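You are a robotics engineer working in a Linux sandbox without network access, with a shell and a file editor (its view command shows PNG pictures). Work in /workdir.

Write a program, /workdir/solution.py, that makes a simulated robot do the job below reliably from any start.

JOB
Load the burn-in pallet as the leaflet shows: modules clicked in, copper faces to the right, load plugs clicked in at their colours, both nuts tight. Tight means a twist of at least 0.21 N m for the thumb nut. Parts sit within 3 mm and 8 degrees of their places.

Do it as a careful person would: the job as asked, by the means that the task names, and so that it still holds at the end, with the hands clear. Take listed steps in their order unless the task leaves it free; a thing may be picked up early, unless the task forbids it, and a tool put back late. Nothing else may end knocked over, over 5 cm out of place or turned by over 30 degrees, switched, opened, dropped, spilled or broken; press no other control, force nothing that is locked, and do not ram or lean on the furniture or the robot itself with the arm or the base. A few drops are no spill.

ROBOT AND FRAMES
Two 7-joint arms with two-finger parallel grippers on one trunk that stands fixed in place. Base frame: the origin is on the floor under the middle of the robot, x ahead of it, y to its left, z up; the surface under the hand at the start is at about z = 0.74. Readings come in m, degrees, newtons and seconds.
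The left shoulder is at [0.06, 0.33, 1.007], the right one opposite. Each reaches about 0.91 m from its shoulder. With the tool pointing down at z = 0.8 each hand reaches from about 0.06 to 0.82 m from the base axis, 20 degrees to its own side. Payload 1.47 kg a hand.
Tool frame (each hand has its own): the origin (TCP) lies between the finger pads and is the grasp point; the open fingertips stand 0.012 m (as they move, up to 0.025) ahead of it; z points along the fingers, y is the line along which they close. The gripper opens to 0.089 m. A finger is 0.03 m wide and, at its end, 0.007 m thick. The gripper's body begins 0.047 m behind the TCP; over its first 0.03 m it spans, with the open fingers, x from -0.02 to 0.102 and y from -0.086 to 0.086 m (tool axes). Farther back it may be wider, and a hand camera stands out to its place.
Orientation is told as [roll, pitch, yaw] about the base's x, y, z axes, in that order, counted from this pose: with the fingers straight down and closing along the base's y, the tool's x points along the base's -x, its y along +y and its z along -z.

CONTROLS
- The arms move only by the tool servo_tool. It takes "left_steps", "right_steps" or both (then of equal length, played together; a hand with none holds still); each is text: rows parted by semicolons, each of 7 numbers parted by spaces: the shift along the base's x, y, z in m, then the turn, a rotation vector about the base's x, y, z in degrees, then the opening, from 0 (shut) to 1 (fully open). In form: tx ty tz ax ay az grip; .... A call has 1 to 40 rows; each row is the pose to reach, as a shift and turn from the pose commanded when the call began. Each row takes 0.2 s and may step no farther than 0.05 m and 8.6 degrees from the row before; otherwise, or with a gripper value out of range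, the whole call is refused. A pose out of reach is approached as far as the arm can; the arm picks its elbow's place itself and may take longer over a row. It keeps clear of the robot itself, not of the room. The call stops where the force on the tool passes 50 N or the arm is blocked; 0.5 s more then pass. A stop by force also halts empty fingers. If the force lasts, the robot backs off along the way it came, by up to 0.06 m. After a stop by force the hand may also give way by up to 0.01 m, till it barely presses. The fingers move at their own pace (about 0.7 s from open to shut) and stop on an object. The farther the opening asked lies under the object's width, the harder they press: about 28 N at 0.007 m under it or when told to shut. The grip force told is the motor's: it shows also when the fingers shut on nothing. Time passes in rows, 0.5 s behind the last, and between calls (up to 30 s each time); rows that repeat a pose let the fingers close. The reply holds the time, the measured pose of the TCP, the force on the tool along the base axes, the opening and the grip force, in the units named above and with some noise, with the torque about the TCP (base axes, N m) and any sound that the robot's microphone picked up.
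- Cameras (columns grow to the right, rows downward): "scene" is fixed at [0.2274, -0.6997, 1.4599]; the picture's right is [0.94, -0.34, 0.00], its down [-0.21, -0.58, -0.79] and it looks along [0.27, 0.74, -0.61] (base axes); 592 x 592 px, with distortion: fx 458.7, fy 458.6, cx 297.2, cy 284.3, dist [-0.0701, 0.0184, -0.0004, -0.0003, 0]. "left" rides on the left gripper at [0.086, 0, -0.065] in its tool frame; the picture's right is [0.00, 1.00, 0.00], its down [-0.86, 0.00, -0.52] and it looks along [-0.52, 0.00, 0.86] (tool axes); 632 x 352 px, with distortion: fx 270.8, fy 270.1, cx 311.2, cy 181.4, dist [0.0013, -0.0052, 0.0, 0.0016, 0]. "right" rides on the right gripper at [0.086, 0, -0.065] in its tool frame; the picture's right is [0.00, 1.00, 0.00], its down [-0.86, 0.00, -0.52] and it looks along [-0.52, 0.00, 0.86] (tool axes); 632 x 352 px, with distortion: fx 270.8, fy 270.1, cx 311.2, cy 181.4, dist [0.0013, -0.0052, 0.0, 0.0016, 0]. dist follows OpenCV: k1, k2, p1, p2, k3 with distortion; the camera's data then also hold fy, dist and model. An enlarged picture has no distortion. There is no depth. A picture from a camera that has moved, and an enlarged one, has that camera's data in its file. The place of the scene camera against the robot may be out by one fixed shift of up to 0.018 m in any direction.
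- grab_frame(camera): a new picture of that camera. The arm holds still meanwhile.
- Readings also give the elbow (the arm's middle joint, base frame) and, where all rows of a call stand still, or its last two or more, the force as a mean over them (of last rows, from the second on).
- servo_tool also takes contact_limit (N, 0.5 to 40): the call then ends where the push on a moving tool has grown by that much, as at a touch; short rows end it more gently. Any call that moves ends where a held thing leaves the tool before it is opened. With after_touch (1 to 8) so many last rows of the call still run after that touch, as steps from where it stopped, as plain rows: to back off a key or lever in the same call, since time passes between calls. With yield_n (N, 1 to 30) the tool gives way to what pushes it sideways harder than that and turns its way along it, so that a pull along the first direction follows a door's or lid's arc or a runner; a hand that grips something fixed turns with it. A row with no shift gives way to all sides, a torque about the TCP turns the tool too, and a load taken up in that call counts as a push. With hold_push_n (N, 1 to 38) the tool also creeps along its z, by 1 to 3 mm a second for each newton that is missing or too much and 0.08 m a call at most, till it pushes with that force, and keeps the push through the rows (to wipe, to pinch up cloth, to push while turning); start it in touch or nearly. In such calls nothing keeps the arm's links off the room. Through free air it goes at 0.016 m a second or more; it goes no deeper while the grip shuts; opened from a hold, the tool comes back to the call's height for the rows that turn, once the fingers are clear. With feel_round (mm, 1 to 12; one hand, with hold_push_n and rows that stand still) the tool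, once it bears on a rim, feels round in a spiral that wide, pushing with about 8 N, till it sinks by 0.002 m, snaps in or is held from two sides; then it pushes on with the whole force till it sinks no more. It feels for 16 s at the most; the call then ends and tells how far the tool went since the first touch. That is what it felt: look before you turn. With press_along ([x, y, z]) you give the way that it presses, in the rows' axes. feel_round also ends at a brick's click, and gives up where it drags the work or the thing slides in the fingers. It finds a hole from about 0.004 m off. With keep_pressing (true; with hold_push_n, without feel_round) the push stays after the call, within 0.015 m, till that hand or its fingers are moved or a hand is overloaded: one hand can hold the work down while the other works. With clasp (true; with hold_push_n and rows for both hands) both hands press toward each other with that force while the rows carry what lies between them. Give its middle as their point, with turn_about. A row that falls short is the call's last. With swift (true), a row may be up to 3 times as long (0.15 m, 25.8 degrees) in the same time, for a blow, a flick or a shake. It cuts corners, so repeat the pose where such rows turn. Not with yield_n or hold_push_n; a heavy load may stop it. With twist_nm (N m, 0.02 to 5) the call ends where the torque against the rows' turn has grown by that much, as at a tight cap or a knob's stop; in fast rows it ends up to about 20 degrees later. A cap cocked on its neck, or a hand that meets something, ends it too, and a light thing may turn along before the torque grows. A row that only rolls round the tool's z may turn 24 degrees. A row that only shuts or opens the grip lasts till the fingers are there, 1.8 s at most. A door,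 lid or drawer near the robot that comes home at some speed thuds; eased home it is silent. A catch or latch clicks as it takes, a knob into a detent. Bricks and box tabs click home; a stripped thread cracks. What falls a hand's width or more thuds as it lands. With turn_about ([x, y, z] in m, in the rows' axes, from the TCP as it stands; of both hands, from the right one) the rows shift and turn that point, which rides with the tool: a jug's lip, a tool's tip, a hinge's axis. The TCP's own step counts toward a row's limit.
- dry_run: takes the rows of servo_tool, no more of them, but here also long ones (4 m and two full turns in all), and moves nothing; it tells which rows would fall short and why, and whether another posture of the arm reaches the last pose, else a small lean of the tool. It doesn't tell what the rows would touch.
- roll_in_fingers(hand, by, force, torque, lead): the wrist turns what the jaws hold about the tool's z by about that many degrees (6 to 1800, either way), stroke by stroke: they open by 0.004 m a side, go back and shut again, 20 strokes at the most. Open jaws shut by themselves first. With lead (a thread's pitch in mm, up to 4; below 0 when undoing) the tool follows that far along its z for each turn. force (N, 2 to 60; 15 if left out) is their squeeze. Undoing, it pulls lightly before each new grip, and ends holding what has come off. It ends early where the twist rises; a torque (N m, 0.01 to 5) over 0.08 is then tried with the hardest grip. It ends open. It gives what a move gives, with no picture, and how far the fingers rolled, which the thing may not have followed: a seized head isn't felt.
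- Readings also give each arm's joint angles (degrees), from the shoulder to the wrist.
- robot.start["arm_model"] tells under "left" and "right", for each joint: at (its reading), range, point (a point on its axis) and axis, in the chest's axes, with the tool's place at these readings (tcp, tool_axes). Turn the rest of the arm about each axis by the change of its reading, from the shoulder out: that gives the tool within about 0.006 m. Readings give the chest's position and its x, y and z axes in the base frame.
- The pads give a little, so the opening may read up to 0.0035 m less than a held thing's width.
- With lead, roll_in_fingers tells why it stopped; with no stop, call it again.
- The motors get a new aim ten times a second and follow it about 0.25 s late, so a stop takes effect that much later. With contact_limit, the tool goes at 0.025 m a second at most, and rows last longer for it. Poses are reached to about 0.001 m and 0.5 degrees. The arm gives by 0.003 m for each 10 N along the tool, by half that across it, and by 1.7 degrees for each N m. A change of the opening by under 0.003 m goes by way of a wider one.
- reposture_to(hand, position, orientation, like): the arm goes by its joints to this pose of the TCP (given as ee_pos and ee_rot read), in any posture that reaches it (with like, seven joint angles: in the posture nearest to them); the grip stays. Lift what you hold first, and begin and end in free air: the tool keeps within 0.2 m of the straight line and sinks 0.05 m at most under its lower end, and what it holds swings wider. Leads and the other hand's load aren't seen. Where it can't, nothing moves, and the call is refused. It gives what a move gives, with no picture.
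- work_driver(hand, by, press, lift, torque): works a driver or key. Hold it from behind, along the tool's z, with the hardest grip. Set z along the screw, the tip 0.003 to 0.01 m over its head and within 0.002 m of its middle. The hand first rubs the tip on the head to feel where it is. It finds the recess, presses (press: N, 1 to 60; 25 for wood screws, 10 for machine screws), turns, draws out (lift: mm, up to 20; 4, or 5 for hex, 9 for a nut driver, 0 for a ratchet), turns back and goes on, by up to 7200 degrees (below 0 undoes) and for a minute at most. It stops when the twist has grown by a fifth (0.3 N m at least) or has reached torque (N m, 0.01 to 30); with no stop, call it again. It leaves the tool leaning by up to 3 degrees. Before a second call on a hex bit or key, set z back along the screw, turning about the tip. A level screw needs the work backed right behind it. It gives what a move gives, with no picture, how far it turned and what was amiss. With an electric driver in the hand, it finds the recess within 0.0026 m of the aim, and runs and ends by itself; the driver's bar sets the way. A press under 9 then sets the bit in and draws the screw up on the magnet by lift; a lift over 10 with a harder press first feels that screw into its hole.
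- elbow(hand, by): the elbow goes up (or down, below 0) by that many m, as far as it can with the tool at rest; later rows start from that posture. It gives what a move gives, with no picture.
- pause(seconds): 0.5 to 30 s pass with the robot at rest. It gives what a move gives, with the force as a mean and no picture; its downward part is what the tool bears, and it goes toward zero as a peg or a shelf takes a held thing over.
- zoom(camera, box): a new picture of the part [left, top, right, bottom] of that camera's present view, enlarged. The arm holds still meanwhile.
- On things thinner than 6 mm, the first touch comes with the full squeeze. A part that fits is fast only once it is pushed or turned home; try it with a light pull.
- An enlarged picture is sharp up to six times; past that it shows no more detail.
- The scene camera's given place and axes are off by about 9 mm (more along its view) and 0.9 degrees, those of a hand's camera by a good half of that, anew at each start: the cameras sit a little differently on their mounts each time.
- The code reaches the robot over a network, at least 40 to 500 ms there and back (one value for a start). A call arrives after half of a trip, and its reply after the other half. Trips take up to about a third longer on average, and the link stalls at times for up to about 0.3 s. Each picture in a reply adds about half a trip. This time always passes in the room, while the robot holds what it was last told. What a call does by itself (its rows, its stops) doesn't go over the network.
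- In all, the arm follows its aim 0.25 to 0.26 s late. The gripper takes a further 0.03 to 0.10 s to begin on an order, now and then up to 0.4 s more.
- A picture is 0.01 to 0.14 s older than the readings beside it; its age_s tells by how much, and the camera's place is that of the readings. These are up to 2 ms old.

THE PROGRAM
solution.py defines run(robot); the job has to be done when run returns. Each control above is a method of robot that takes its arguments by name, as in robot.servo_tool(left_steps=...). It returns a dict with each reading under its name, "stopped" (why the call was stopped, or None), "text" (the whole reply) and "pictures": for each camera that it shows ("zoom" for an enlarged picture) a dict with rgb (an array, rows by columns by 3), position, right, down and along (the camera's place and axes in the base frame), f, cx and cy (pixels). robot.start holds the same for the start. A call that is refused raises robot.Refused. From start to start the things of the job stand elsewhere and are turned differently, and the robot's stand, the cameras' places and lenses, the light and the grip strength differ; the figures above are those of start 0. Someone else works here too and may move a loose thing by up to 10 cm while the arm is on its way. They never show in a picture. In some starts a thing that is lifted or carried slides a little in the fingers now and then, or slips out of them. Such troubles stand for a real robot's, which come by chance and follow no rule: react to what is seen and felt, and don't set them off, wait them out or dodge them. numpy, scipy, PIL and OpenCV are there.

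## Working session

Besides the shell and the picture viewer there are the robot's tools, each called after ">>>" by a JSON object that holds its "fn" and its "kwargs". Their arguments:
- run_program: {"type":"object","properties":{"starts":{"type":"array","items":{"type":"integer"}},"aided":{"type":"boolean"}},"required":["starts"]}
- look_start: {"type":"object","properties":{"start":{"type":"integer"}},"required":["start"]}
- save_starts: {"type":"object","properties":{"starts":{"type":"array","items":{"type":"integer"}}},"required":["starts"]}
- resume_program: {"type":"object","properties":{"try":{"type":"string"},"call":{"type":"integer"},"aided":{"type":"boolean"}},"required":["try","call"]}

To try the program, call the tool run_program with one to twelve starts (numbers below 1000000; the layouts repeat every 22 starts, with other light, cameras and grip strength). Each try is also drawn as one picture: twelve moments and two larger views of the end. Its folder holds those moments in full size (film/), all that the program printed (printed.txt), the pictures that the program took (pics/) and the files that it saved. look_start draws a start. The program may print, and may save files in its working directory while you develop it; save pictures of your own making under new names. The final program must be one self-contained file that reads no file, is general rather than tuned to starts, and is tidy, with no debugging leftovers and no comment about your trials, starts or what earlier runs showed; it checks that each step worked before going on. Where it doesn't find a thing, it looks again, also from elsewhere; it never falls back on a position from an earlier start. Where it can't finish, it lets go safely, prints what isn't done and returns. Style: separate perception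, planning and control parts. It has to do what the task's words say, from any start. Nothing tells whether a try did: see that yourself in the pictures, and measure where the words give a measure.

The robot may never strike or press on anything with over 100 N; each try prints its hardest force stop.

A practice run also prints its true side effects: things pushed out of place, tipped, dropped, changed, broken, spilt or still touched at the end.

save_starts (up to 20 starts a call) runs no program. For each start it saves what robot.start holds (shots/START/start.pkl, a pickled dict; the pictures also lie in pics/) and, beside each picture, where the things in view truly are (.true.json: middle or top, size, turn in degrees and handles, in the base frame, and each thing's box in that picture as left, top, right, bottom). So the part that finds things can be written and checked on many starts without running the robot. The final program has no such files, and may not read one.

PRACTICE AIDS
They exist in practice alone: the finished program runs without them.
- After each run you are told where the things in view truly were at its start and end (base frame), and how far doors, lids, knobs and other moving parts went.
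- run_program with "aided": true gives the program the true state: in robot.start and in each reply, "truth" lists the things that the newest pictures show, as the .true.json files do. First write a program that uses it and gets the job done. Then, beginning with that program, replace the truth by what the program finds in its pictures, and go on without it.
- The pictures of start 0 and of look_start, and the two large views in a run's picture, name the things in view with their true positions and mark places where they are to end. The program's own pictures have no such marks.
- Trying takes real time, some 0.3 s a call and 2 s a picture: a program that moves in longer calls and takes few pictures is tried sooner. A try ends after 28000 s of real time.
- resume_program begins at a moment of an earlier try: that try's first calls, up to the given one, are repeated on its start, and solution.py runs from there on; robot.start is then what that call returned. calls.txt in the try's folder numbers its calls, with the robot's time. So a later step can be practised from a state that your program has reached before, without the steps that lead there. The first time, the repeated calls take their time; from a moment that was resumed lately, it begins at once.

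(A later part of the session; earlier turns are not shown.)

```bash
cd /workdir; cat src/22_kinds.py src/23_fittings.py src/30_views.py src/32_fit.py
```

```text
HALF_TURN = turn(Z_AXIS, 180)
UPRIGHT, INVERTED = np.eye(3), turn(Y_AXIS, 180)
X_UP, X_DOWN, Y_UP, Y_DOWN = turn(Y_AXIS, -90), turn(Y_AXIS, 90), turn(X_AXIS, 90), turn(X_AXIS, -90)


@dataclass(eq=False)
class Kind:
    """A kind of thing: its looks, its box in mm, the ways it can lie (the usual one first), the turns
    about its middle that leave it as it is, and the likeness from which it counts as found."""
    name: str
    shape: Shape
    low: tuple
    high: tuple
    rests: tuple = (UPRIGHT,)
    twins: tuple = (UPRIGHT, HALF_TURN)
    is_round: bool = False
    sure: float = 0.5

    @cached_property
    def corners(self):
        if self.is_round:
            return np.vstack([ring(16) * self.high[0] + z * Z_AXIS for z in (self.low[2], self.high[2])]) * MM
        return corners_of(self.low, self.high) * MM

    @cached_property
    def middle(self):
        return self.corners.mean(axis=0)

    @cached_property
    def pieces(self):
        """The corners of convex pieces that together hold the thing."""
        if self is not PALLET:
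            return [self.corners]
        studs = [np.vstack([ring(8) * 4 + (x, ROW_Y, z) for z in (0, STUD_TOP)]) * MM for x in STUD_X]
        floors = [corners_of((x - 14, ROW_Y - 49, 0), (x + 14, ROW_Y + 49, 18)) * MM for x in SLOT_X]
        return studs + floors + [corners_of(*box) for box in self.shape.solids]

    def resting(self, rest, x, y, floor, yaw):
        """Its pose when it lies on a floor with its middle over a point."""
        R = turn(Z_AXIS, yaw) @ rest
        return Pose((x, y, floor) - (R @ self.middle) * (1, 1, 0) - (self.corners @ R[2]).min() * Z_AXIS, R)

    def laid_flat(self, pose, floor):
        """The pose of rest on a floor that a pose comes near to, or None."""
        x, y, z = pose(self.middle)
        for twin, rest in grid(self.twin_poses(pose), self.rests):
            if twin.R[2] @ rest[2] > 0.985:
                flat = self.resting(rest, x, y, floor, Pose(R=twin.R @ rest.T).yaw)
                return flat if abs(flat(self.middle)[2] - z) < 0.005 else None
        return None

    def twin_poses(self, pose):
        """All the poses that look like this one."""
        spins = [turn(Z_AXIS, spin) for spin in range(0, 360, 15 if self.is_round else 360)]
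        return [pose * Pose().turned(spin @ twin, self.middle) for twin in self.twins for spin in spins]


PALLET = Kind("pallet", pallet_shape(), (-170, -85, 0), (170, 85, BOARD_TOP), twins=(UPRIGHT,))
RACK = Kind("rack", rack_shape(), (-20, -92, 0), (20, 92, RACK_TOP))
MODULE = Kind("power module", module_shape(), (-10, -45, 0), (10, 45, 42),
              (UPRIGHT, X_UP, X_DOWN, INVERTED, Y_UP, Y_DOWN), twins=(UPRIGHT,))
SINK = Kind("heat sink", sink_shape(), (-19, -20.4, 0), (19, 20.4, 54), (UPRIGHT, X_UP, Y_UP, INVERTED))
PLUG = Kind("load plug", plug_shape(), (-16, -8, -14), (16, 8, 28), (Y_UP, X_UP, INVERTED))
SLEEVE = Kind("sleeve", sleeve_shape(), (-11, -11, 0), (11, 11, 66), (UPRIGHT, X_UP), (UPRIGHT, INVERTED), True, 0.68)
BAR = Kind("locking bar", bar_shape(), (-165, -14, 0), (165, 14, 12), (UPRIGHT, Y_UP), (UPRIGHT, HALF_TURN, INVERTED, INVERTED @ HALF_TURN))
NUT = Kind("thumb nut", nut_shape(), (-15, -15, 0), (15, 15, 18), (UPRIGHT, INVERTED, X_UP), (UPRIGHT,), True)
PARTS = {MODULE: 5, SINK: 5, PLUG: 5, SLEEVE: 2, BAR: 1, NUT: 2}


@dataclass(eq=False)
class Thing:
    """A thing on the bench. Its holder is the pallet or rack that it sits in."""
    kind: Kind
    pose: Pose
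    colour: str = ""
    holder: "Thing" = None

    def __str__(self):
        return f"{self.colour} {self.kind.name}".strip()

    @property
    def middle(self):
        return self.pose(self.kind.middle)

    def overlaps(self, other):
        for a, b in ((self, other), (other, self)):
            core = b.pose.inverse()(a.pose(a.kind.middle + np.linspace(0, 0.8, 5)[:, None, None]
                                           * (a.kind.corners - a.kind.middle))) / MM
            if ((core > b.kind.low) & (core < b.kind.high)).all(axis=-1).any():
                return True
        return False


@dataclass(frozen=True)
class Fitting:
    """How a kind of part goes in: its seats (mm, on the pallet), the way from the first touch to the
    seat (mm), the most that the tool may be tilted, the push (N), whether it clicks, and how far it is
    then screwed down (mm)."""
    xs: tuple
    y: float
    z: float
    entry: float
    tilt: float
    push: float
    clicks: bool = False
    thread: float = 0.0

    @property
    def locks(self):
        return self.clicks or self.thread > 0

    def seat(self, x):
        return Pose(np.array([x, self.y, self.z]) * MM)


FITTINGS = {
    MODULE: Fitting(SLOT_X, ROW_Y, 18, entry=16, tilt=30, push=20, clicks=True),
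    SINK: Fitting(SLOT_X, ROW_Y, 26, entry=34, tilt=30, push=8),
    PLUG: Fitting(SLOT_X, SOCKET_Y, 30, entry=14, tilt=66, push=12, clicks=True),
    SLEEVE: Fitting(STUD_X, ROW_Y, 14, entry=92, tilt=30, push=8),
    BAR: Fitting((0,), ROW_Y, 80, entry=26, tilt=12, push=8),
    NUT: Fitting(STUD_X, ROW_Y, 100.3, entry=6, tilt=0, push=6, thread=8.3),
}
THREAD_PITCH = 1.25
# =============================================================================
# Perception: pictures
# =============================================================================

NOMINAL_CAMERA = Pose((0.08625, 0.0, -0.0641), [(0, -0.8558, -0.5173), (1, 0, 0), (0, -0.5173, 0.8558)])
BENCH_TINT = np.array([0.84, 1.0, 1.14])
WEAK_EDGE = 3.0

# Ranges of hue (degrees), saturation, and brightness against the picture's median.
TONES = {
    "black": ((-20, 340), (0.0, 1.0), (0.0, 0.38)),
    "dull": ((-20, 340), (0.0, 0.45), (0.0, 0.75)),
    "white": ((-20, 340), (0.0, 0.13), (0.8, 9.0)),
    "grey": ((-20, 340), (0.0, 0.17), (0.35, 9.0)),
    "bench": ((180, 235), (0.12, 0.42), (0.4, 9.0)),
    "copper": ((8, 40), (0.3, 1.0), (0.2, 2.2)),
    "green": ((115, 175), (0.35, 1.0), (0.25, 9.0)),
    "blue": ((205, 240), (0.48, 1.0), (0.15, 9.0)),
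    "red": ((-20, 10), (0.35, 1.0), (0.18, 9.0)),
    "orange": ((10, 35), (0.4, 1.0), (0.22, 9.0)),
    "yellow": ((35, 70), (0.4, 1.0), (0.22, 9.0)),
}
MIXED_TONES = {"plug": (*COLOURS, "grey"), "metal": ("grey", "black", "dull")}


def own_tone(tone, colour):
    """The tone of a spot on a part, where the colour of a plug may be known."""
    return tone if tone != "plug" or not colour else "grey" if colour == "white" else colour


def has_tone(hsv, tone):
    if tone in MIXED_TONES:
        return np.any([has_tone(hsv, part) for part in MIXED_TONES[tone]], axis=0)
    low, high = np.transpose(TONES[tone])
    return ((hsv >= low) & (hsv <= high)).all(axis=-1)


def edge_directions(image):
    """The direction across edges, from rows toward columns, as complex numbers of twice the angle; near 1 at clear edges."""
    down, across = cv2.Sobel(image, -1, 0, 1, scale=1 / 8), cv2.Sobel(image, -1, 1, 0, scale=1 / 8)
    dd, aa, da = (cv2.transform(product, np.ones((1, 3))) for product in (down * down, across * across, down * across))
    return (dd - aa + 2j * da) / (dd + aa + 3 * (2 * WEAK_EDGE) ** 2)


@dataclass
class Camera:
    """What has been learned about a hand's camera: its mount, its arm's offset, its colour cast."""
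    mount: Pose = field(default_factory=Pose)
    shift: np.ndarray = field(default_factory=lambda: np.zeros(3))
    gains: np.ndarray = field(default_factory=lambda: np.ones(3))


class View:
    """One undistorted picture from a hand's camera."""

    def __init__(self, picture, camera, width):
        self.rgb, self.camera, self.width = picture["rgb"], camera, width
        self.f, self.centre = picture["f"], np.array([picture["cx"], picture["cy"]])
        self.size = np.array(self.rgb.shape[1::-1])
        u, _, v = np.linalg.svd(np.column_stack([picture[axis] for axis in ("right", "down", "along")]))
        self.told = Pose(picture["position"], u @ v)

    @property
    def pose(self):
        return self.told.shifted(self.camera.shift) * self.camera.mount

    @property
    def tool(self):
        return self.told.shifted(self.camera.shift) * NOMINAL_CAMERA.inverse()

    @cached_property
    def level(self):
        return max(np.median(self.rgb[..., 1][self.clear]), 1.0)

    def project(self, points):
        """Pixels and depths of points."""
        local = self.pose.inverse()(points)
        depth = np.maximum(local[..., 2], 1e-3)
        return self.centre + self.f * local[..., :2] / depth[..., None], depth

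    def lift(self, pixels, height):
        """The points at a height that pixels show."""
        rays = np.insert((pixels - self.centre) / self.f, 2, 1.0, axis=-1) @ self.pose.R.T
        return self.pose.p + rays * ((height - self.pose.p[2]) / np.minimum(rays[..., 2:], -0.05))

    def sees(self, points, covers=()):
        """Which points lie in the picture, hidden neither by the fingers nor by the covers (pose, boxes)."""
        pixels, _ = self.project(points)
        seen = ((pixels > 3) & (pixels < self.size - 4)).all(axis=1)
        for pose, boxes in ((self.tool, finger_boxes(self.width)), *covers):
            inverse = pose.inverse()
            seen[seen] = ~hidden_by_boxes(inverse(points[seen]), inverse(self.pose.p), boxes)
        return seen

    def sample(self, image, pixels):
        return cv2.remap(image, np.float32(pixels), None, cv2.INTER_LINEAR, borderMode=cv2.BORDER_REPLICATE)

    def balanced(self, rgb):
        """Colours of this picture as hue, saturation and brightness, free of cast and exposure."""
        gains = self.camera.gains
        hsv = cv2.cvtColor(np.float32(np.minimum(rgb * gains, 255 * gains.min()) / self.level), cv2.COLOR_RGB2HSV)
        hsv[..., 0] = (hsv[..., 0] + 20) % 360 - 20
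        return hsv

    @property
    def smooth(self):
        return cv2.GaussianBlur(np.float32(self.rgb), None, 0.7)

    @property
    def hsv(self):
        return self.balanced(cv2.GaussianBlur(self.rgb, None, 1.0))

    @property
    def edge_pixels(self):
        return cv2.Canny(np.uint8(self.smooth), 20, 40, L2gradient=True) > 0

    def cells(self, points):
        """The rows and columns where points show; beyond the picture, those of its border."""
        columns, rows = np.moveaxis(np.int32(np.clip(self.project(points)[0] + 0.5, 0, self.size - 1)), -1, 0)
        return rows, columns

    def lookup(self, values, points):
        return values[self.cells(points)]

    def across(self, points, tangents):
        """The direction across edges through some points, from rows toward columns, as complex numbers."""
        normals = np.cross(tangents, points - self.pose.p) @ self.pose.R[:, :2]
        return normals[..., 1] + 1j * normals[..., 0] + 1e-9

    def edge_agreement(self, directions, points, tangents):
        """How well an image of edge directions agrees with edges through some points, from -1 to 1."""
        across = self.across(points, tangents)
        return (self.lookup(directions, points) * across.conj() / across).real

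    def colours_at(self, points):
        return self.balanced(self.sample(self.rgb, self.project(points)[0][None]))[0]

    def outline(self, corners):
        """A mask of the convex hull of some points."""
        hull = cv2.convexHull(np.int32(np.clip(self.project(corners)[0], -9999, 9999)))
        return cv2.fillConvexPoly(np.zeros(self.rgb.shape[:2], np.uint8), hull, 1) > 0

    @property
    def fingers(self):
        return np.any([self.outline(self.tool(corners_of(low - 0.002, high + 0.002))) for low, high in finger_boxes(self.width)], axis=0)

    @cached_property
    def clear(self):
        """A mask of the pixels that look down past the fingers."""
        across, down = ((np.arange(count) - centre) / self.f for count, centre in zip(self.size, self.centre))
        rise = self.pose.R[2]
        return (rise[0] * across + rise[1] * down[:, None] + rise[2] < -0.2) & ~self.fingers


def balance_white(views):
    """Learn a camera's colour cast from pictures that show mostly bench."""
    pixels = np.vstack([view.rgb[view.clear][::17] for view in views]) + 1.0
    tints = pixels / pixels[:, 1:2]
    tint = np.median(tints, axis=0)
    for _ in range(3):
        tint = np.median(tints[np.abs(tints - tint).max(axis=1) < 0.06], axis=0)
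    views[0].camera.gains = BENCH_TINT / tint


def viewing_pose(target, distance, yaw, tilt):
    """The tool pose from which the camera faces a point."""
    camera = Pose(R=tool_rotation(yaw, tilt)) * NOMINAL_CAMERA
    return Pose(target - distance * camera.R[:, 2] - camera.p, tool_rotation(yaw, tilt))
# =============================================================================
# Perception: fitting shapes to edges
# =============================================================================

EDGE_STEP = 0.5
GAMMA = 1.8


def slack(shift, degrees, axes=np.eye(3)):
    """How far a pose may be off along and about three axes, as six twists."""
    return np.diag(np.hstack([shift, np.radians(degrees)])) @ np.kron(np.eye(2), axes.T)


class EdgeScan:
    """The edges that a picture shows on short lines across the edges of a shape.

    Each row belongs to one visible point of the shape: where on its line edges peak (offsets, m) and
    how clearly (weights), and how the point moves along the line with a twist of shape or camera.
    """

    def __init__(self, shape, pose, view, reach, covers):
        camera = view.pose
        points, tangents, across, contrast, faint = shape.edges_from(pose.inverse()(camera.p))
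        seen = view.sees(pose(points), covers)
        self.count = seen.sum()
        if not self.count:
            return
        points, self.faint = pose(points[seen]), faint[seen]
        normals = unit(np.cross(tangents[seen] @ pose.R.T, points - camera.p))
        normals *= np.where(dot(normals, across[seen] @ pose.R.T) < 0, -1.0, 1.0)[:, None]
        self.motion = np.hstack([normals, np.cross(points - pose.p, normals),
                                 -normals @ camera.R, -np.cross(points - camera.p, normals) @ camera.R])
        pixels, depth = view.project(points)
        in_picture = normals @ camera.R[:, :2]
        self.pixel = depth / view.f * np.linalg.norm(in_picture, axis=1)
        self.noise = np.hypot(0.6 * self.pixel, 0.4 * MM)
        self.reach = np.maximum(reach, 1.6 * self.pixel)
        self._find_peaks(view, pixels, unit(in_picture), contrast[seen, None])

    def _find_peaks(self, view, pixels, normals, contrast):
        half = int(np.median(self.reach / self.pixel) / EDGE_STEP) + 6
        steps = EDGE_STEP * np.arange(-half, half + 1)
        lines, sideways = pixels[:, None] + steps[:, None] * normals[:, None], normals[:, None, ::-1] * (-1, 1)
        profile = sum(np.float32(view.sample(view.rgb, lines + k * sideways)) for k in (-1, 0, 1)) / 3
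        slopes = ndimage.gaussian_filter1d([profile ** GAMMA, profile], 0.8 / EDGE_STEP, axis=2, order=1) / EDGE_STEP
        light, clearness = np.where(contrast != 0, np.maximum(contrast * slopes.mean(axis=3), 0), np.sqrt(dot(slopes, slopes) / 3))
        before, here, after, clearness = light[:, :-2], light[:, 1:-1], light[:, 2:], clearness[:, 1:-1]
        between = np.clip(0.5 * (before - after) / np.minimum(before - 2 * here + after, -1e-6), -1, 1)
        self.offsets = (steps[1:-1] + EDGE_STEP * between) * self.pixel[:, None]
        self.weights = ((here > before) & (here >= after)) * clearness ** 2 / (clearness ** 2 + WEAK_EDGE ** 2)

    def nearest(self, spread):
        """For each point the offset and weight of the clearest edge, allowing for its distance."""
        merit = self.weights * np.exp(-0.5 * (self.offsets / spread[:, None]) ** 2)
        best = (np.arange(self.count), merit.argmax(axis=1))
        return self.offsets[best], self.weights[best], merit[best]

    def votes(self, twists):
        """How many points would lie on an edge after each twist of the shape."""
        spread = self.noise / self.pixel / EDGE_STEP
        field = ndimage.gaussian_filter1d(self.weights, np.median(spread), axis=1) * np.median(spread)
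        steps = (self.motion[:, :6] / (self.pixel[:, None] * EDGE_STEP)) @ twists.T + field.shape[1] / 2
        return np.take_along_axis(field, np.clip(steps.astype(int), 0, field.shape[1] - 1), axis=1).sum(axis=0)


def scan_edges(shape, pose, views, reach, covers):
    return [scan for scan in (EdgeScan(shape, pose, view, reach, covers) for view in views) if scan.count]


def search_shape(shape, pose, views, freedom, covers=(), count=1):
    """Try every pose within a freedom of up to three ways, in steps of about 1 mm; returns the best few peaks."""
    ways = freedom[freedom.any(axis=1)]
    travel = np.linalg.norm(ways[:, :3], axis=1) + np.linalg.norm(ways[:, 3:], axis=1) * shape.radius
    ticks = [np.linspace(-1, 1, 2 * min(int(t / MM), 10) + 3) for t in travel]
    shares = np.stack(np.meshgrid(*ticks, indexing="ij"), axis=-1).reshape(-1, len(ticks))
    scans = scan_edges(shape, pose, views, np.linalg.norm(travel), covers)
    votes = (1e-3 + sum(scan.votes(shares @ ways) for scan in scans)) * (1 - 0.02 * dot(shares, shares))
    highest = ndimage.maximum_filter(votes.reshape([len(tick) for tick in ticks]), 3).ravel()
    peaks = np.flatnonzero((votes == highest) & (votes > 0.8 * votes.max()))
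    return [pose.nudged(shares[peak] @ ways) for peak in peaks[np.argsort(-votes[peaks])[:count]]]


def fit_shape(shape, pose, views, freedom, reaches=(2, 1.5, 1), covers=(), mount_freedom=None):
    """Move a shape until its edges lie on those of the pictures, looking less far (mm) at each pass.

    With a mount freedom, the mount of the views' camera is corrected as well.
    """
    twists = np.zeros((12, 12))
    twists[:6, :6], twists[6:, 6:] = freedom, 0 if mount_freedom is None else mount_freedom
    moved = np.zeros(12)
    for reach in np.array(reaches) * MM:
        scans = scan_edges(shape, pose, views, reach, covers)
        if not scans:
            break
        error, weight, _ = np.hstack([scan.nearest(0.7 * scan.reach) for scan in scans])
        noise, scale = np.hstack([(scan.noise, 0.3 * scan.reach) for scan in scans])
        jacobian, step = np.vstack([scan.motion for scan in scans]) @ twists.T, np.zeros(12)
        for _ in range(6):
            weighted = jacobian.T * (weight / noise ** 2 / (1 + ((error - jacobian @ step) / scale) ** 2))
            step = np.linalg.solve(weighted @ jacobian + np.eye(12), weighted @ error - moved)
        moved += step
        pose = pose.nudged((step @ twists)[:6])
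        if mount_freedom is not None:
            views[0].camera.mount = views[0].camera.mount * Pose().nudged((step @ twists)[6:])
    return pose


def edge_support(shape, pose, views, covers=()):
    """The share of a shape's visible edges that the pictures bear out."""
    hits = [scan.nearest(scan.noise)[2][~scan.faint] for scan in scan_edges(shape, pose, views, 1.0 * MM, covers)]
    return sum(map(np.sum, hits)) / max(sum(map(len, hits)), 20)


def tone_support(shape, pose, views, covers=(), colour=""):
    """The share of a shape's visible spots that have their colour."""
    good, total = 1.0, 1.0
    for view in views:
        points, tones = shape.spots_from(pose.inverse()(view.pose.p))
        seen = view.sees(pose(points), covers)
        if seen.any():
            hsv, tones = view.colours_at(pose(points[seen])), tones[seen]
            good += sum(has_tone(hsv[tones == tone], own_tone(tone, colour)).sum() for tone in set(tones))
            total += seen.sum()
    return good / total
```

```bash
cd /workdir; cat src/34_detect.py src/36_bench.py
```

```text
# =============================================================================
# Perception: finding things
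# =============================================================================

AREA = ((0.15, -0.75), (1.05, 0.85))


class Chart:
    """A square grid over a piece of the bench; rows run along x, columns along y."""

    def __init__(self, low, high, cell):
        self.low, self.cell = np.array(low[:2], float), cell
        self.shape = tuple(np.int32(np.ceil((np.array(high[:2]) - self.low) / cell)))

    def cells(self, points):
        return (np.asarray(points)[..., :2] - self.low) / self.cell

    def places(self, cells):
        return self.low + np.asarray(cells) * self.cell

    def lookup(self, values, points):
        rows, columns = np.moveaxis(np.clip(np.int32(self.cells(points) + 0.5), 0, np.array(self.shape) - 1), -1, 0)
        return values[rows, columns]

    def points(self):
        return self.places(np.dstack(np.indices(self.shape)))

    def draw(self, values, corners, value, margin):
        """Fill the convex outline of some corners, grown by a margin."""
        outline = cv2.convexHull(np.int32(16 * self.cells(corners)[:, ::-1]))
        cv2.fillConvexPoly(values, outline, value, shift=4)
        cv2.polylines(values, [outline], True, value, max(1, round(2 * margin / self.cell)), shift=4)

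    def flatten(self, view, image, height, border=cv2.BORDER_REPLICATE):
        """An image of a view, laid onto a level plane."""
        inverse = view.pose.inverse()
        lens = np.array([(view.f, 0, view.centre[0]), (0, view.f, view.centre[1]), (0, 0, 1)])
        plane = np.column_stack([self.cell * inverse.R[:, 1], self.cell * inverse.R[:, 0], inverse((*self.low, height))])
        flags = cv2.INTER_LINEAR | cv2.WARP_INVERSE_MAP
        return cv2.warpPerspective(image, lens @ plane, self.shape[::-1], flags=flags, borderMode=border)

    def marked(self, view, mask, height):
        """The cells of a level plane that lie well inside a mask of a view."""
        return cv2.erode(self.flatten(view, np.uint8(mask), height, cv2.BORDER_CONSTANT), np.ones((3, 3))) > 0

    def fused_edges(self, views, height):
        """The direction across edges on a level plane, fused over views."""
        total, weight = np.zeros(self.shape, np.complex64), np.zeros(self.shape, np.float32)
        for view in views:
            seen = self.marked(view, view.clear, height)
            total += seen * edge_directions(self.flatten(view, view.smooth, height))
            weight += seen
        return total / (weight + 0.2)


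class Matcher:
    """Slides patterns of weighted cells over a chart's values."""

    def __init__(self, values):
        self.shape = values.shape
        self.spectrum = fft.fft2(np.complex64(values), [fft.next_fast_len(count + 40) for count in self.shape])

    def match(self, cells, weights):
        pattern = np.zeros_like(self.spectrum)
        np.add.at(pattern, tuple((np.int32(np.round(cells[:, :2])) % pattern.shape).T), weights)
        return fft.ifft2(self.spectrum * fft.fft2(pattern).conj()).real[:self.shape[0], :self.shape[1]]


def disc(radius):
    return cv2.getStructuringElement(cv2.MORPH_ELLIPSE, (2 * int(radius) + 1,) * 2)


def outline_from_above(kind):
    """A resting thing's pose about the middle of its top, and that top's edge points, directions and height."""
    pose = kind.resting(kind.rests[0], 0, 0, 0, 0)
    points, tangents, *_ = kind.shape.edges_from(pose.inverse()(100 * Z_AXIS))
    points, tangents = pose(points), tangents @ pose.R.T
    height = np.median(points[:, 2])
    level, near = (np.abs(points[:, 2] - height) < limit for limit in (0.002, 0.01))
    middle = (points[level].min(axis=0) + points[level].max(axis=0)) / 2 * (1, 1, 0)
    return pose.shifted(-middle), points[near] - middle, np.arctan2(tangents[near, 1], tangents[near, 0]), height


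def candidates(kind, views, chart, floor, allowed, count):
    """Places where the edges in the pictures match the top of a resting thing: its poses there, turned each way."""
    pose, points, directions, height = outline_from_above(kind)
    edges = Matcher(chart.fused_edges(views, floor + height))
    yaws = np.linspace(0, 180, min(int(kind.shape.radius / chart.cell) + 8, 60), endpoint=False)
    turns = (0, 90, 180, 270) if kind in (PLUG, SINK) else (0, 180)
    if kind.is_round:
        yaws = turns = [0.0]
    elif kind is PLUG:
        yaws = np.hstack([yaws, yaws + 180])
    best, best_yaw = np.zeros(chart.shape, np.float32), np.zeros(chart.shape)
    for yaw in yaws:
        across = -np.exp(2j * (directions + np.radians(yaw)))
        score = edges.match(points @ turn(Z_AXIS, yaw).T / chart.cell, across / len(across))
        best_yaw[score > best], best = yaw, np.maximum(score, best)
    best *= allowed
    peaks = np.argwhere((best == ndimage.maximum_filter(best, 9)) & (best > 0.12))
    peaks = peaks[np.argsort(-best[tuple(peaks.T)])[:count]]
    return [[flat_pose(*chart.places(cell), floor, best_yaw[tuple(cell)] + more) * pose for more in turns]
            for cell in peaks]


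def views_of(point, views, count, covers=()):
    """The few views that show a point best."""
    views = [view for view in views if view.sees(point[None], covers)[0]]
    return sorted(views, key=lambda view: np.linalg.norm(view.pose.p - point))[:count]


def level_slack(kind, pose, shift, degrees):
    """The freedom of a thing that may slide and turn on the bench."""
    is_upright_rod = kind.is_round and abs(pose.R[2, 2]) > 0.5
    return slack((shift, shift, 0), (0, 0, 0 if is_upright_rod else min(degrees, np.degrees(1.5 * shift / kind.shape.radius))))


def settle_on_edges(kind, pose, views, covers=(), shift=0.008, degrees=8.0):
    """The nearby pose, at the same height, that best fits the pictures; and how well it does."""
    freedom = level_slack(kind, pose, shift, degrees)
    fitted = fit_shape(kind.shape, search_shape(kind.shape, pose, views, freedom, covers)[0], views, freedom, covers=covers)
    return fitted, edge_support(kind.shape, fitted, views, covers) * tone_support(kind.shape, fitted, views, covers)


def refit(kind, pose, views, covers, shift, degrees):
    """The pose of a thing that probably has not moved, and how well it fits, allowing for shadows on it."""
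    freedom, fits = level_slack(kind, pose, shift, degrees), []
    for start in (pose, *search_shape(kind.shape, pose, views, freedom, covers, count=3)):
        fitted = fit_shape(kind.shape, start, views, freedom, covers=covers)
        edges = edge_support(kind.shape, fitted, views, covers)
        fits.append((edges - 0.06 * min(farthest_move(kind, pose, fitted) / 0.003, 1.0), edges, fitted))
    _, edges, fitted = max(fits, key=lambda fit: fit[0])
    return fitted, edges * (1 + tone_support(kind.shape, fitted, views, covers)) / 2


def farthest_move(kind, before, after):
    """How far the corner of a thing moves that moves most between two poses."""
    return np.linalg.norm(after(kind.corners) - before(kind.corners), axis=1).max()


def detect(kind, views, chart, floor, allowed, count, covers):
    """Likely poses of a kind of thing that lies as usual, each with how well it fits."""
    found = []
    for poses in candidates(kind, views, chart, floor, allowed, 25 * count):
        near = views_of(poses[0](kind.middle), views, 4, covers)
        poses = [pose for pose in poses if near and tone_support(kind.shape, pose, near, covers) > 0.4]
        if poses:
            found.append(max((settle_on_edges(kind, pose, near, covers) for pose in poses), key=lambda fit: fit[1]))
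        if len(found) >= 2 * count + 3:
            break
    return found


def guess_pallet(views, floor):
    """Where a rectangle of the pallet's size holds the most green: its pose, turned either way."""
    chart, height = Chart(*AREA, 0.004), floor + BOARD_TOP * MM
    green = sum(np.float32(chart.marked(view, has_tone(view.hsv, "green") & view.clear, height)) for view in views)
    seen = sum(np.float32(chart.marked(view, view.clear, height)) for view in views)
    share, guesses = Matcher(np.minimum(2 * green / np.maximum(seen, 1), 1)), []
    points = np.array(list(grid(range(-188, 189, 4), range(-104, 105, 4), [0])))
    weights = np.where((np.abs(points) < PALLET.high).all(axis=1), 1.0, -1.0)
    for yaw in range(0, 180, 2):
        score = share.match(points @ turn(Z_AXIS, yaw).T * MM / chart.cell, weights)
        guesses.append((score.max(), *chart.places(np.unravel_index(score.argmax(), score.shape)), yaw))
    _, x, y, yaw = max(guesses)
    return [flat_pose(x, y, floor, yaw + more) for more in (0, 180)]


def calibrate(guesses, close_views, other_views):
    """Correct a camera's mount on the pallet; returns the pallet's pose and how well it fits."""
    fits = []
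    for guess in guesses:
        close_views[0].camera.mount = Pose()
        pose = search_shape(PALLET.shape, guess, close_views[:1], slack((0.016, 0.016, 0), (0, 0, 3)))[0]
        for views, reaches in ((close_views, (12, 10, 8, 6, 6, 4, 4, 3, 2, 2)), (close_views + other_views, (2, 1.5, 1))):
            pose = fit_shape(PALLET.shape, pose, views, slack((0.02, 0.02, 0.005), (0, 0, 5)), reaches,
                             mount_freedom=slack((0.005,) * 3, (0.6,) * 3))
        fits.append((edge_support(PALLET.shape, pose, close_views), pose, close_views[0].camera.mount))
    support, pose, close_views[0].camera.mount = max(fits, key=lambda fit: fit[0])
    return pose, support


def read_labels(pallet, views):
    """The socket that belongs to each colour, from the labels on the pallet."""
    votes = []
    for x in SLOT_X:
        label = pallet(np.array(list(grid((x - 10, x, x + 10), [LABEL_Y - 2], [BOARD_TOP]))) * MM)
        seen = [(view, label[view.sees(label, [(pallet, PALLET.shape.solids)])]) for view in views]
        hsv = np.vstack([np.zeros((1, 3))] + [view.colours_at(spots) for view, spots in seen if len(spots)])
        votes.append([has_tone(hsv, colour).mean() for colour in COLOURS])
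    return {COLOURS[colour]: SLOT_X[socket] for socket, colour in zip(*linear_sum_assignment(votes, maximize=True))}


def right_way_round(kind, pose, views, covers):
    """A module's pose, turned by half if the white clip on its top shows at the opposite corner. Others stay as they are."""
    if kind is not MODULE:
        return pose
    corners = [pose(MODULE_CLIP * (side, side, 1)) for side in SIDES]
    views = [view for view in views if view.sees(np.vstack(corners), [(pose, kind.shape.solids), *covers]).all()]
    opposite, clip = (sum(view.colours_at(corner)[:, 2].sum() for view in views) for corner in corners)
    return pose * Pose(R=HALF_TURN) if opposite > 1.4 * clip else pose


def plug_colour(pose, views, covers):
    return max(COLOURS, key=lambda colour: tone_support(PLUG.shape, pose, views, covers, colour))
# =============================================================================
# Perception: the state of the bench
# =============================================================================

ROUGH_FLOOR = 0.74
CHART, FINE_CHART = Chart(*AREA, 0.002), Chart(*AREA, 0.001)
CLUTTER_LEVELS = np.arange(0.0, 0.081, 0.01)
LEAFLET_SLOPE, LEAFLET_TOP, LEAFLET_SKEW = 1.74, 0.27, 0.035
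DOUBTFUL, PALLET_IN_PLACE, FLAT_BONUS = 0.35, 0.5, 0.12


class Bench:
    """Where the known things are, and how high everything else stands above the bench."""

    def __init__(self, pallet, sockets):
        self.floor, self.sockets = pallet.p[2], sockets
        self.pallet = Thing(PALLET, pallet)
        self.things = [self.pallet]
        self.surface = np.zeros(CHART.shape, bool)
        self.leaflets, self.clutter = np.zeros((2, *CHART.shape), np.float32)
        self.failed_reaches = []

    def of_kind(self, kind):
        return [thing for thing in self.things if thing.kind is kind]

    def loose(self, kind, colour=""):
        return [thing for thing in self.of_kind(kind) if thing.holder is not self.pallet and thing.colour == colour]

    def seated(self, *kinds):
        return [thing for thing in self.things if thing.kind in kinds and thing.holder is self.pallet]

    def empty_seats(self, kind):
        taken = [self.pallet.pose.inverse()(thing.middle)[0] / MM for thing in self.seated(kind)]
        return [x for x in FITTINGS[kind].xs if all(abs(x - other) > 10 for other in taken)]

    def lacking(self, kind):
        """One entry for each thing of a kind that is not known: its colour, if it has one."""
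        if kind is PLUG:
            return [colour for colour in COLOURS if all(thing.colour != colour for thing in self.things)]
        return [""] * (PARTS.get(kind, 1) - len(self.of_kind(kind)))

    def has_room_for(self, thing, rivals):
        return thing.colour in self.lacking(thing.kind) and not any(map(thing.overlaps, rivals))

    def is_in_seat(self, thing):
        kind, fitting, pose = thing.kind, FITTINGS[thing.kind], self.pallet.pose.inverse() * thing.pose
        offsets = [pose(kind.middle) - fitting.seat(x)(kind.middle) for x in self.empty_seats(kind)]
        near = any(np.hypot(x, y) < 0.003 and -0.003 - fitting.thread * MM < z < 0.0025 for x, y, z in offsets)
        return near and min(twin.gap(Pose())[1] for twin in kind.twin_poses(pose)) < 9

    def put(self, thing, pose):
        """Note a thing's new pose, and that of all it holds."""
        for held in self.things:
            if held.holder is thing:
                held.pose = pose * thing.pose.inverse() * held.pose
        thing.pose = pose

    def forget(self, thing):
        self.things = [other for other in self.things if thing not in (other, other.holder)]

    @cached_property
    def leaflet_covers(self):
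        """Steps of boxes that lie inside the leaflets."""
        boxes = []
        for level in np.arange(0.02, LEAFLET_TOP, 0.02):
            for row, column, rows, columns, _ in cv2.connectedComponentsWithStats(np.uint8(self.leaflets.T >= level))[2][1:]:
                low, high = CHART.places([(row, column), (row + rows, column + columns)])
                boxes.append(((low[0] + LEAFLET_SKEW / 2, low[1], self.floor), (*high, self.floor + level)))
        return [(Pose(), np.array(boxes))]

    def covers(self, thing):
        """What may hide a thing from a camera."""
        near = [other for other in self.things if other is not thing
                and np.linalg.norm(other.middle - thing.middle) < 0.06 + other.kind.shape.radius + thing.kind.shape.radius]
        return [(other.pose, other.kind.shape.solids) for other in near] + self.leaflet_covers

    def views_of(self, point, views, count=4):
        return views_of(point, views, count, self.leaflet_covers)

    def likeness(self, thing, views):
        """How well the edges and colours in the views bear a thing out."""
        shape, covers = thing.kind.shape, self.covers(thing)
        match = edge_support(shape, thing.pose, views, covers) * tone_support(shape, thing.pose, views, covers, thing.colour)
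        return match * min(0.5 + 0.25 * len(views_of(thing.middle, views, 2)), 1.0)

    def relief(self, margin, without=(), clutter=True):
        """The height above the bench of whatever stands at each cell of the fine chart, grown by a margin."""
        pieces = [thing.pose(piece) for thing in self.things if thing not in without for piece in thing.kind.pieces]
        heights = np.zeros(FINE_CHART.shape, np.float32)
        for corners in sorted(pieces, key=lambda corners: corners[:, 2].max()):
            FINE_CHART.draw(heights, corners, corners[:, 2].max() - self.floor + margin, margin)
        rest = cv2.dilate(np.maximum(self.leaflets, self.clutter * clutter), disc(margin / CHART.cell))
        return np.maximum(heights, cv2.resize(rest + margin * (rest > 0), FINE_CHART.shape[::-1]))

    def free_spots(self, without):
        """For each cell of the chart, how far the bare bench reaches around it."""
        bare = self.surface & (self.relief(0.0, without)[::2, ::2] == 0)
        return cv2.distanceTransform(np.uint8(bare), cv2.DIST_L2, 5) * CHART.cell

    def map_surface(self, views):
        """Find how far the bench reaches, and the leaflets that lean on it."""
        bare = np.any([CHART.marked(view, has_tone(view.hsv, "bench") & view.clear, self.floor) for view in views], axis=0)
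        rows, columns = (np.flatnonzero(bare.sum(axis=axis) * CHART.cell > 0.25) for axis in (1, 0))
        self.surface[rows[0]:rows[-1], columns[0]:columns[-1]] = True
        white = sum(np.int32(CHART.marked(view, has_tone(view.hsv, "white") & view.clear, self.floor)) for view in views)
        seen = sum(np.int32(CHART.marked(view, view.clear, self.floor)) for view in views)
        paper = np.uint8((2 * white >= seen) & (seen > 0) & self.surface & ~bare & (self.relief(0.0)[::2, ::2] == 0))
        for outline in cv2.findContours(cv2.morphologyEx(paper, cv2.MORPH_OPEN, disc(1)), cv2.RETR_EXTERNAL, 1)[0]:
            if min(cv2.minAreaRect(outline)[1]) * CHART.cell > 0.04 and outline[:, 0, 1].max() > rows[-1] - 10:
                card = cv2.fillConvexPoly(np.zeros(CHART.shape, np.uint8), cv2.convexHull(outline), 1)
                card[outline[:, 0, 1].min() + int(LEAFLET_SKEW / CHART.cell):] = 0
                behind_foot = np.cumsum(np.maximum.accumulate(card, axis=0), axis=0, dtype=np.float32) * CHART.cell
                self.leaflets = np.maximum(self.leaflets, np.minimum(LEAFLET_SLOPE * behind_foot, LEAFLET_TOP))

    def unexplained(self, view, relief):
        """The pixels of a view that show neither the bare bench nor anything in a relief."""
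        pixels = np.dstack(np.meshgrid(*(np.arange(2, count, 4) for count in view.size)))
        known = ~CHART.lookup(self.surface, view.lift(pixels, self.floor))
        for height in np.arange(0.002, min(LEAFLET_TOP, view.pose.p[2] - self.floor), 0.006):
            known |= FINE_CHART.lookup(relief, view.lift(pixels, self.floor + height)) > height
        known = cv2.resize(np.uint8(known), tuple(view.size), interpolation=cv2.INTER_NEAREST) > 0
        return view.clear & ~known & ~has_tone(view.hsv, "bench")

    def map_clutter(self, views):
        """Carve out the things that belong to no known kind, where the views show the bench."""
        relief = self.relief(0.005, clutter=False)
        masks = [(view, has_tone(view.hsv, "bench") & view.clear, self.unexplained(view, relief)) for view in views]
        standing = np.any([CHART.marked(view, odd, self.floor) for view, _, odd in masks], axis=0)
        heights = np.zeros(CHART.shape, np.float32)
        for level in CLUTTER_LEVELS:
            standing &= ~np.any([CHART.marked(view, bare, self.floor + level) for view, bare, _ in masks], axis=0)
            standing = cv2.morphologyEx(np.uint8(standing), cv2.MORPH_OPEN, disc(1)) > 0
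            heights[standing] = level + CLUTTER_LEVELS[1]
        seen = sum(np.int32(CHART.marked(view, view.clear, self.floor)) for view in views)
        self.clutter = np.where(seen >= 2, heights, np.maximum(heights, self.clutter))

    def unknown_spots(self, reach):
        """Points round which all the clutter lies, the highest share of it first."""
        left, spots = np.float32(self.clutter > 0), []
        while left.sum() * CHART.cell ** 2 > 2e-4:
            share = cv2.blur(left, (int(reach / CHART.cell),) * 2) * left
            spots.append(np.array([*CHART.places(np.unravel_index(share.argmax(), share.shape)), self.floor]))
            left[np.linalg.norm(CHART.points() - spots[-1][:2], axis=2) < reach] = 0.0
        return spots

    def shows(self, thing, views):
        """Whether the views show a thing where it is believed to be."""
        return refit(thing.kind, thing.pose, views, self.covers(thing), 0.002, 2.0)[1] > DOUBTFUL

    def confirm(self, thing, views, shift=0.004, degrees=4.0):
        """Refit a thing to the views; False if they show that it is no longer there."""
        pose, match = refit(thing.kind, thing.pose, views, self.covers(thing), shift, degrees)
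        if match > DOUBTFUL:
            self.put(thing, right_way_round(thing.kind, pose, views, self.covers(thing)))
        return match > DOUBTFUL

    def follow_pallet(self, views):
        """Refit the pallet, as far as the views show it; False if they show that it has gone."""
        pallet, covers = self.pallet, self.covers(self.pallet)
        if sum(scan.count for scan in scan_edges(PALLET.shape, pallet.pose, views, MM, covers)) < 60:
            return True
        pose = fit_shape(PALLET.shape, pallet.pose, views, slack((0.001, 0.001, 0), (0, 0, 0.2)), covers=covers)
        if edge_support(PALLET.shape, pose, views, covers) < PALLET_IN_PLACE:
            return self.confirm(pallet, views, 0.01, 4.0)
        self.put(pallet, pose)
        return True

    def find_pallet(self, views):
        """Find the pallet after it has been moved; False if the views do not show it."""
        before = self.pallet.pose
        self.put(self.pallet, min(guess_pallet(views, self.floor), key=lambda pose: pose.gap(before)[1]))
        if not self.confirm(self.pallet, views, 0.016, 4.0):
            self.put(self.pallet, before)
            return False
        return True

    def update(self, views, low, high):
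        """Bring a part of the bench up to date, as far as things lie as usual."""
        for thing in list(self.things):
            near = self.views_of(thing.middle, views)
            inside = ((thing.middle[:2] > low) & (thing.middle[:2] < high)).all()
            if inside and len(near) > 1 and self.pallet not in (thing, thing.holder) and not self.confirm(thing, near):
                self.forget(thing)
        self.search(views, low, high, caution=0.15)
        self.map_clutter(views)

    def search(self, views, low=AREA[0], high=AREA[1], caution=0.0):
        """Look for the missing things that lie as usual in a part of the bench."""
        chart = Chart(np.maximum(low, AREA[0]), np.minimum(high, AREA[1]), CHART.cell)
        points = chart.points()
        allowed = CHART.lookup(self.surface, points) & (FINE_CHART.lookup(self.relief(0.0, clutter=False), points) == 0)
        found = [(match, Thing(kind, pose)) for kind in (RACK, *PARTS) if self.lacking(kind) for pose, match
                 in detect(kind, views, chart, self.floor, allowed, len(self.lacking(kind)), self.leaflet_covers)]
        self.add(found, views, caution)
        self.add(self.racked_plugs(views), views, caution)

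    def racked_plugs(self, views):
        for rack, y in grid(self.of_kind(RACK), RACK_Y):
            plug = Thing(PLUG, rack.pose * Pose(np.array([0, y, RACK_TOP]) * MM), holder=rack)
            plug.pose, match = settle_on_edges(PLUG, plug.pose, self.views_of(plug.middle, views), self.covers(plug), shift=0.002)
            yield match, plug

    def add(self, found, views, caution):
        """Take in the likeliest of the things found, as far as they are missing and leave each other room."""
        for _, thing in sorted(found, key=lambda entry: -entry[0]):
            near = self.views_of(thing.middle, views)
            thing.pose = right_way_round(thing.kind, thing.pose, near, self.covers(thing))
            if thing.kind is PLUG:
                thing.colour = plug_colour(thing.pose, near, self.covers(thing))
            rivals = [other for other in self.things if other is not thing.holder]
            if self.has_room_for(thing, rivals) and self.likeness(thing, near) > thing.kind.sure + caution:
                self.things.append(thing)

    def hunt(self, kind, colour, views, point, reach):
        """The best guess at a missing part near a point, however it lies: its likeness, and the part."""
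        reliefs = cv2.erode(self.relief(0.0, clutter=False), disc(3)), self.relief(0.004)
        poses = Hunt(kind, colour, views, *reliefs, self.floor).likely_poses(Chart(point - reach, point + reach, 0.004))
        seats = [self.pallet.pose * FITTINGS[kind].seat(x) for x in self.empty_seats(kind)]
        poses += [seat.raised(level * MM) for seat in seats if np.abs(seat.p - point)[:2].max() < reach
                  for level in np.arange(-FITTINGS[kind].thread, 11, 4)]
        tilted = [Thing(kind, fit_freely(kind, pose, views, self.covers(Thing(kind, pose))), colour) for pose in poses]
        flat = [Thing(kind, settle_on_edges(kind, pose, views, self.covers(thing), 0.003, 4.0)[0], colour)
                for thing in tilted if (pose := kind.laid_flat(thing.pose, self.floor))]
        guesses = [(self.likeness(thing, views) + FLAT_BONUS * (thing in flat), thing)
                   for thing in tilted + flat if self.has_room_for(thing, self.of_kind(kind))]
        return max(guesses, key=lambda guess: guess[0], default=(0.0, None))

    def hunt_everywhere(self, kind, colour, views, reach=0.1):
        """Guesses at a missing part from all over the bench, the best first."""
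        tiles = Chart(*AREA, 2 * reach).points().reshape(-1, 2) + reach
        tiles = [np.array([*tile, self.floor]) for tile in tiles if CHART.lookup(self.surface, tile + corners_of((-reach,) * 2, (reach,) * 2)).any()]
        guesses = [self.hunt(kind, colour, self.views_of(tile, views), tile, reach) for tile in tiles if len(self.views_of(tile, views)) > 1]
        return [thing for _, thing in sorted(guesses, key=lambda guess: -guess[0]) if thing]

    def take_in(self, thing, views):
        """Note a part that a hunt has found. One that lies in a seat counts as loaded, unless it has to lock there."""
        if not FITTINGS[thing.kind].locks and self.is_in_seat(thing):
            thing.holder = self.pallet
        self.things.append(thing)
        self.map_clutter(views)
```

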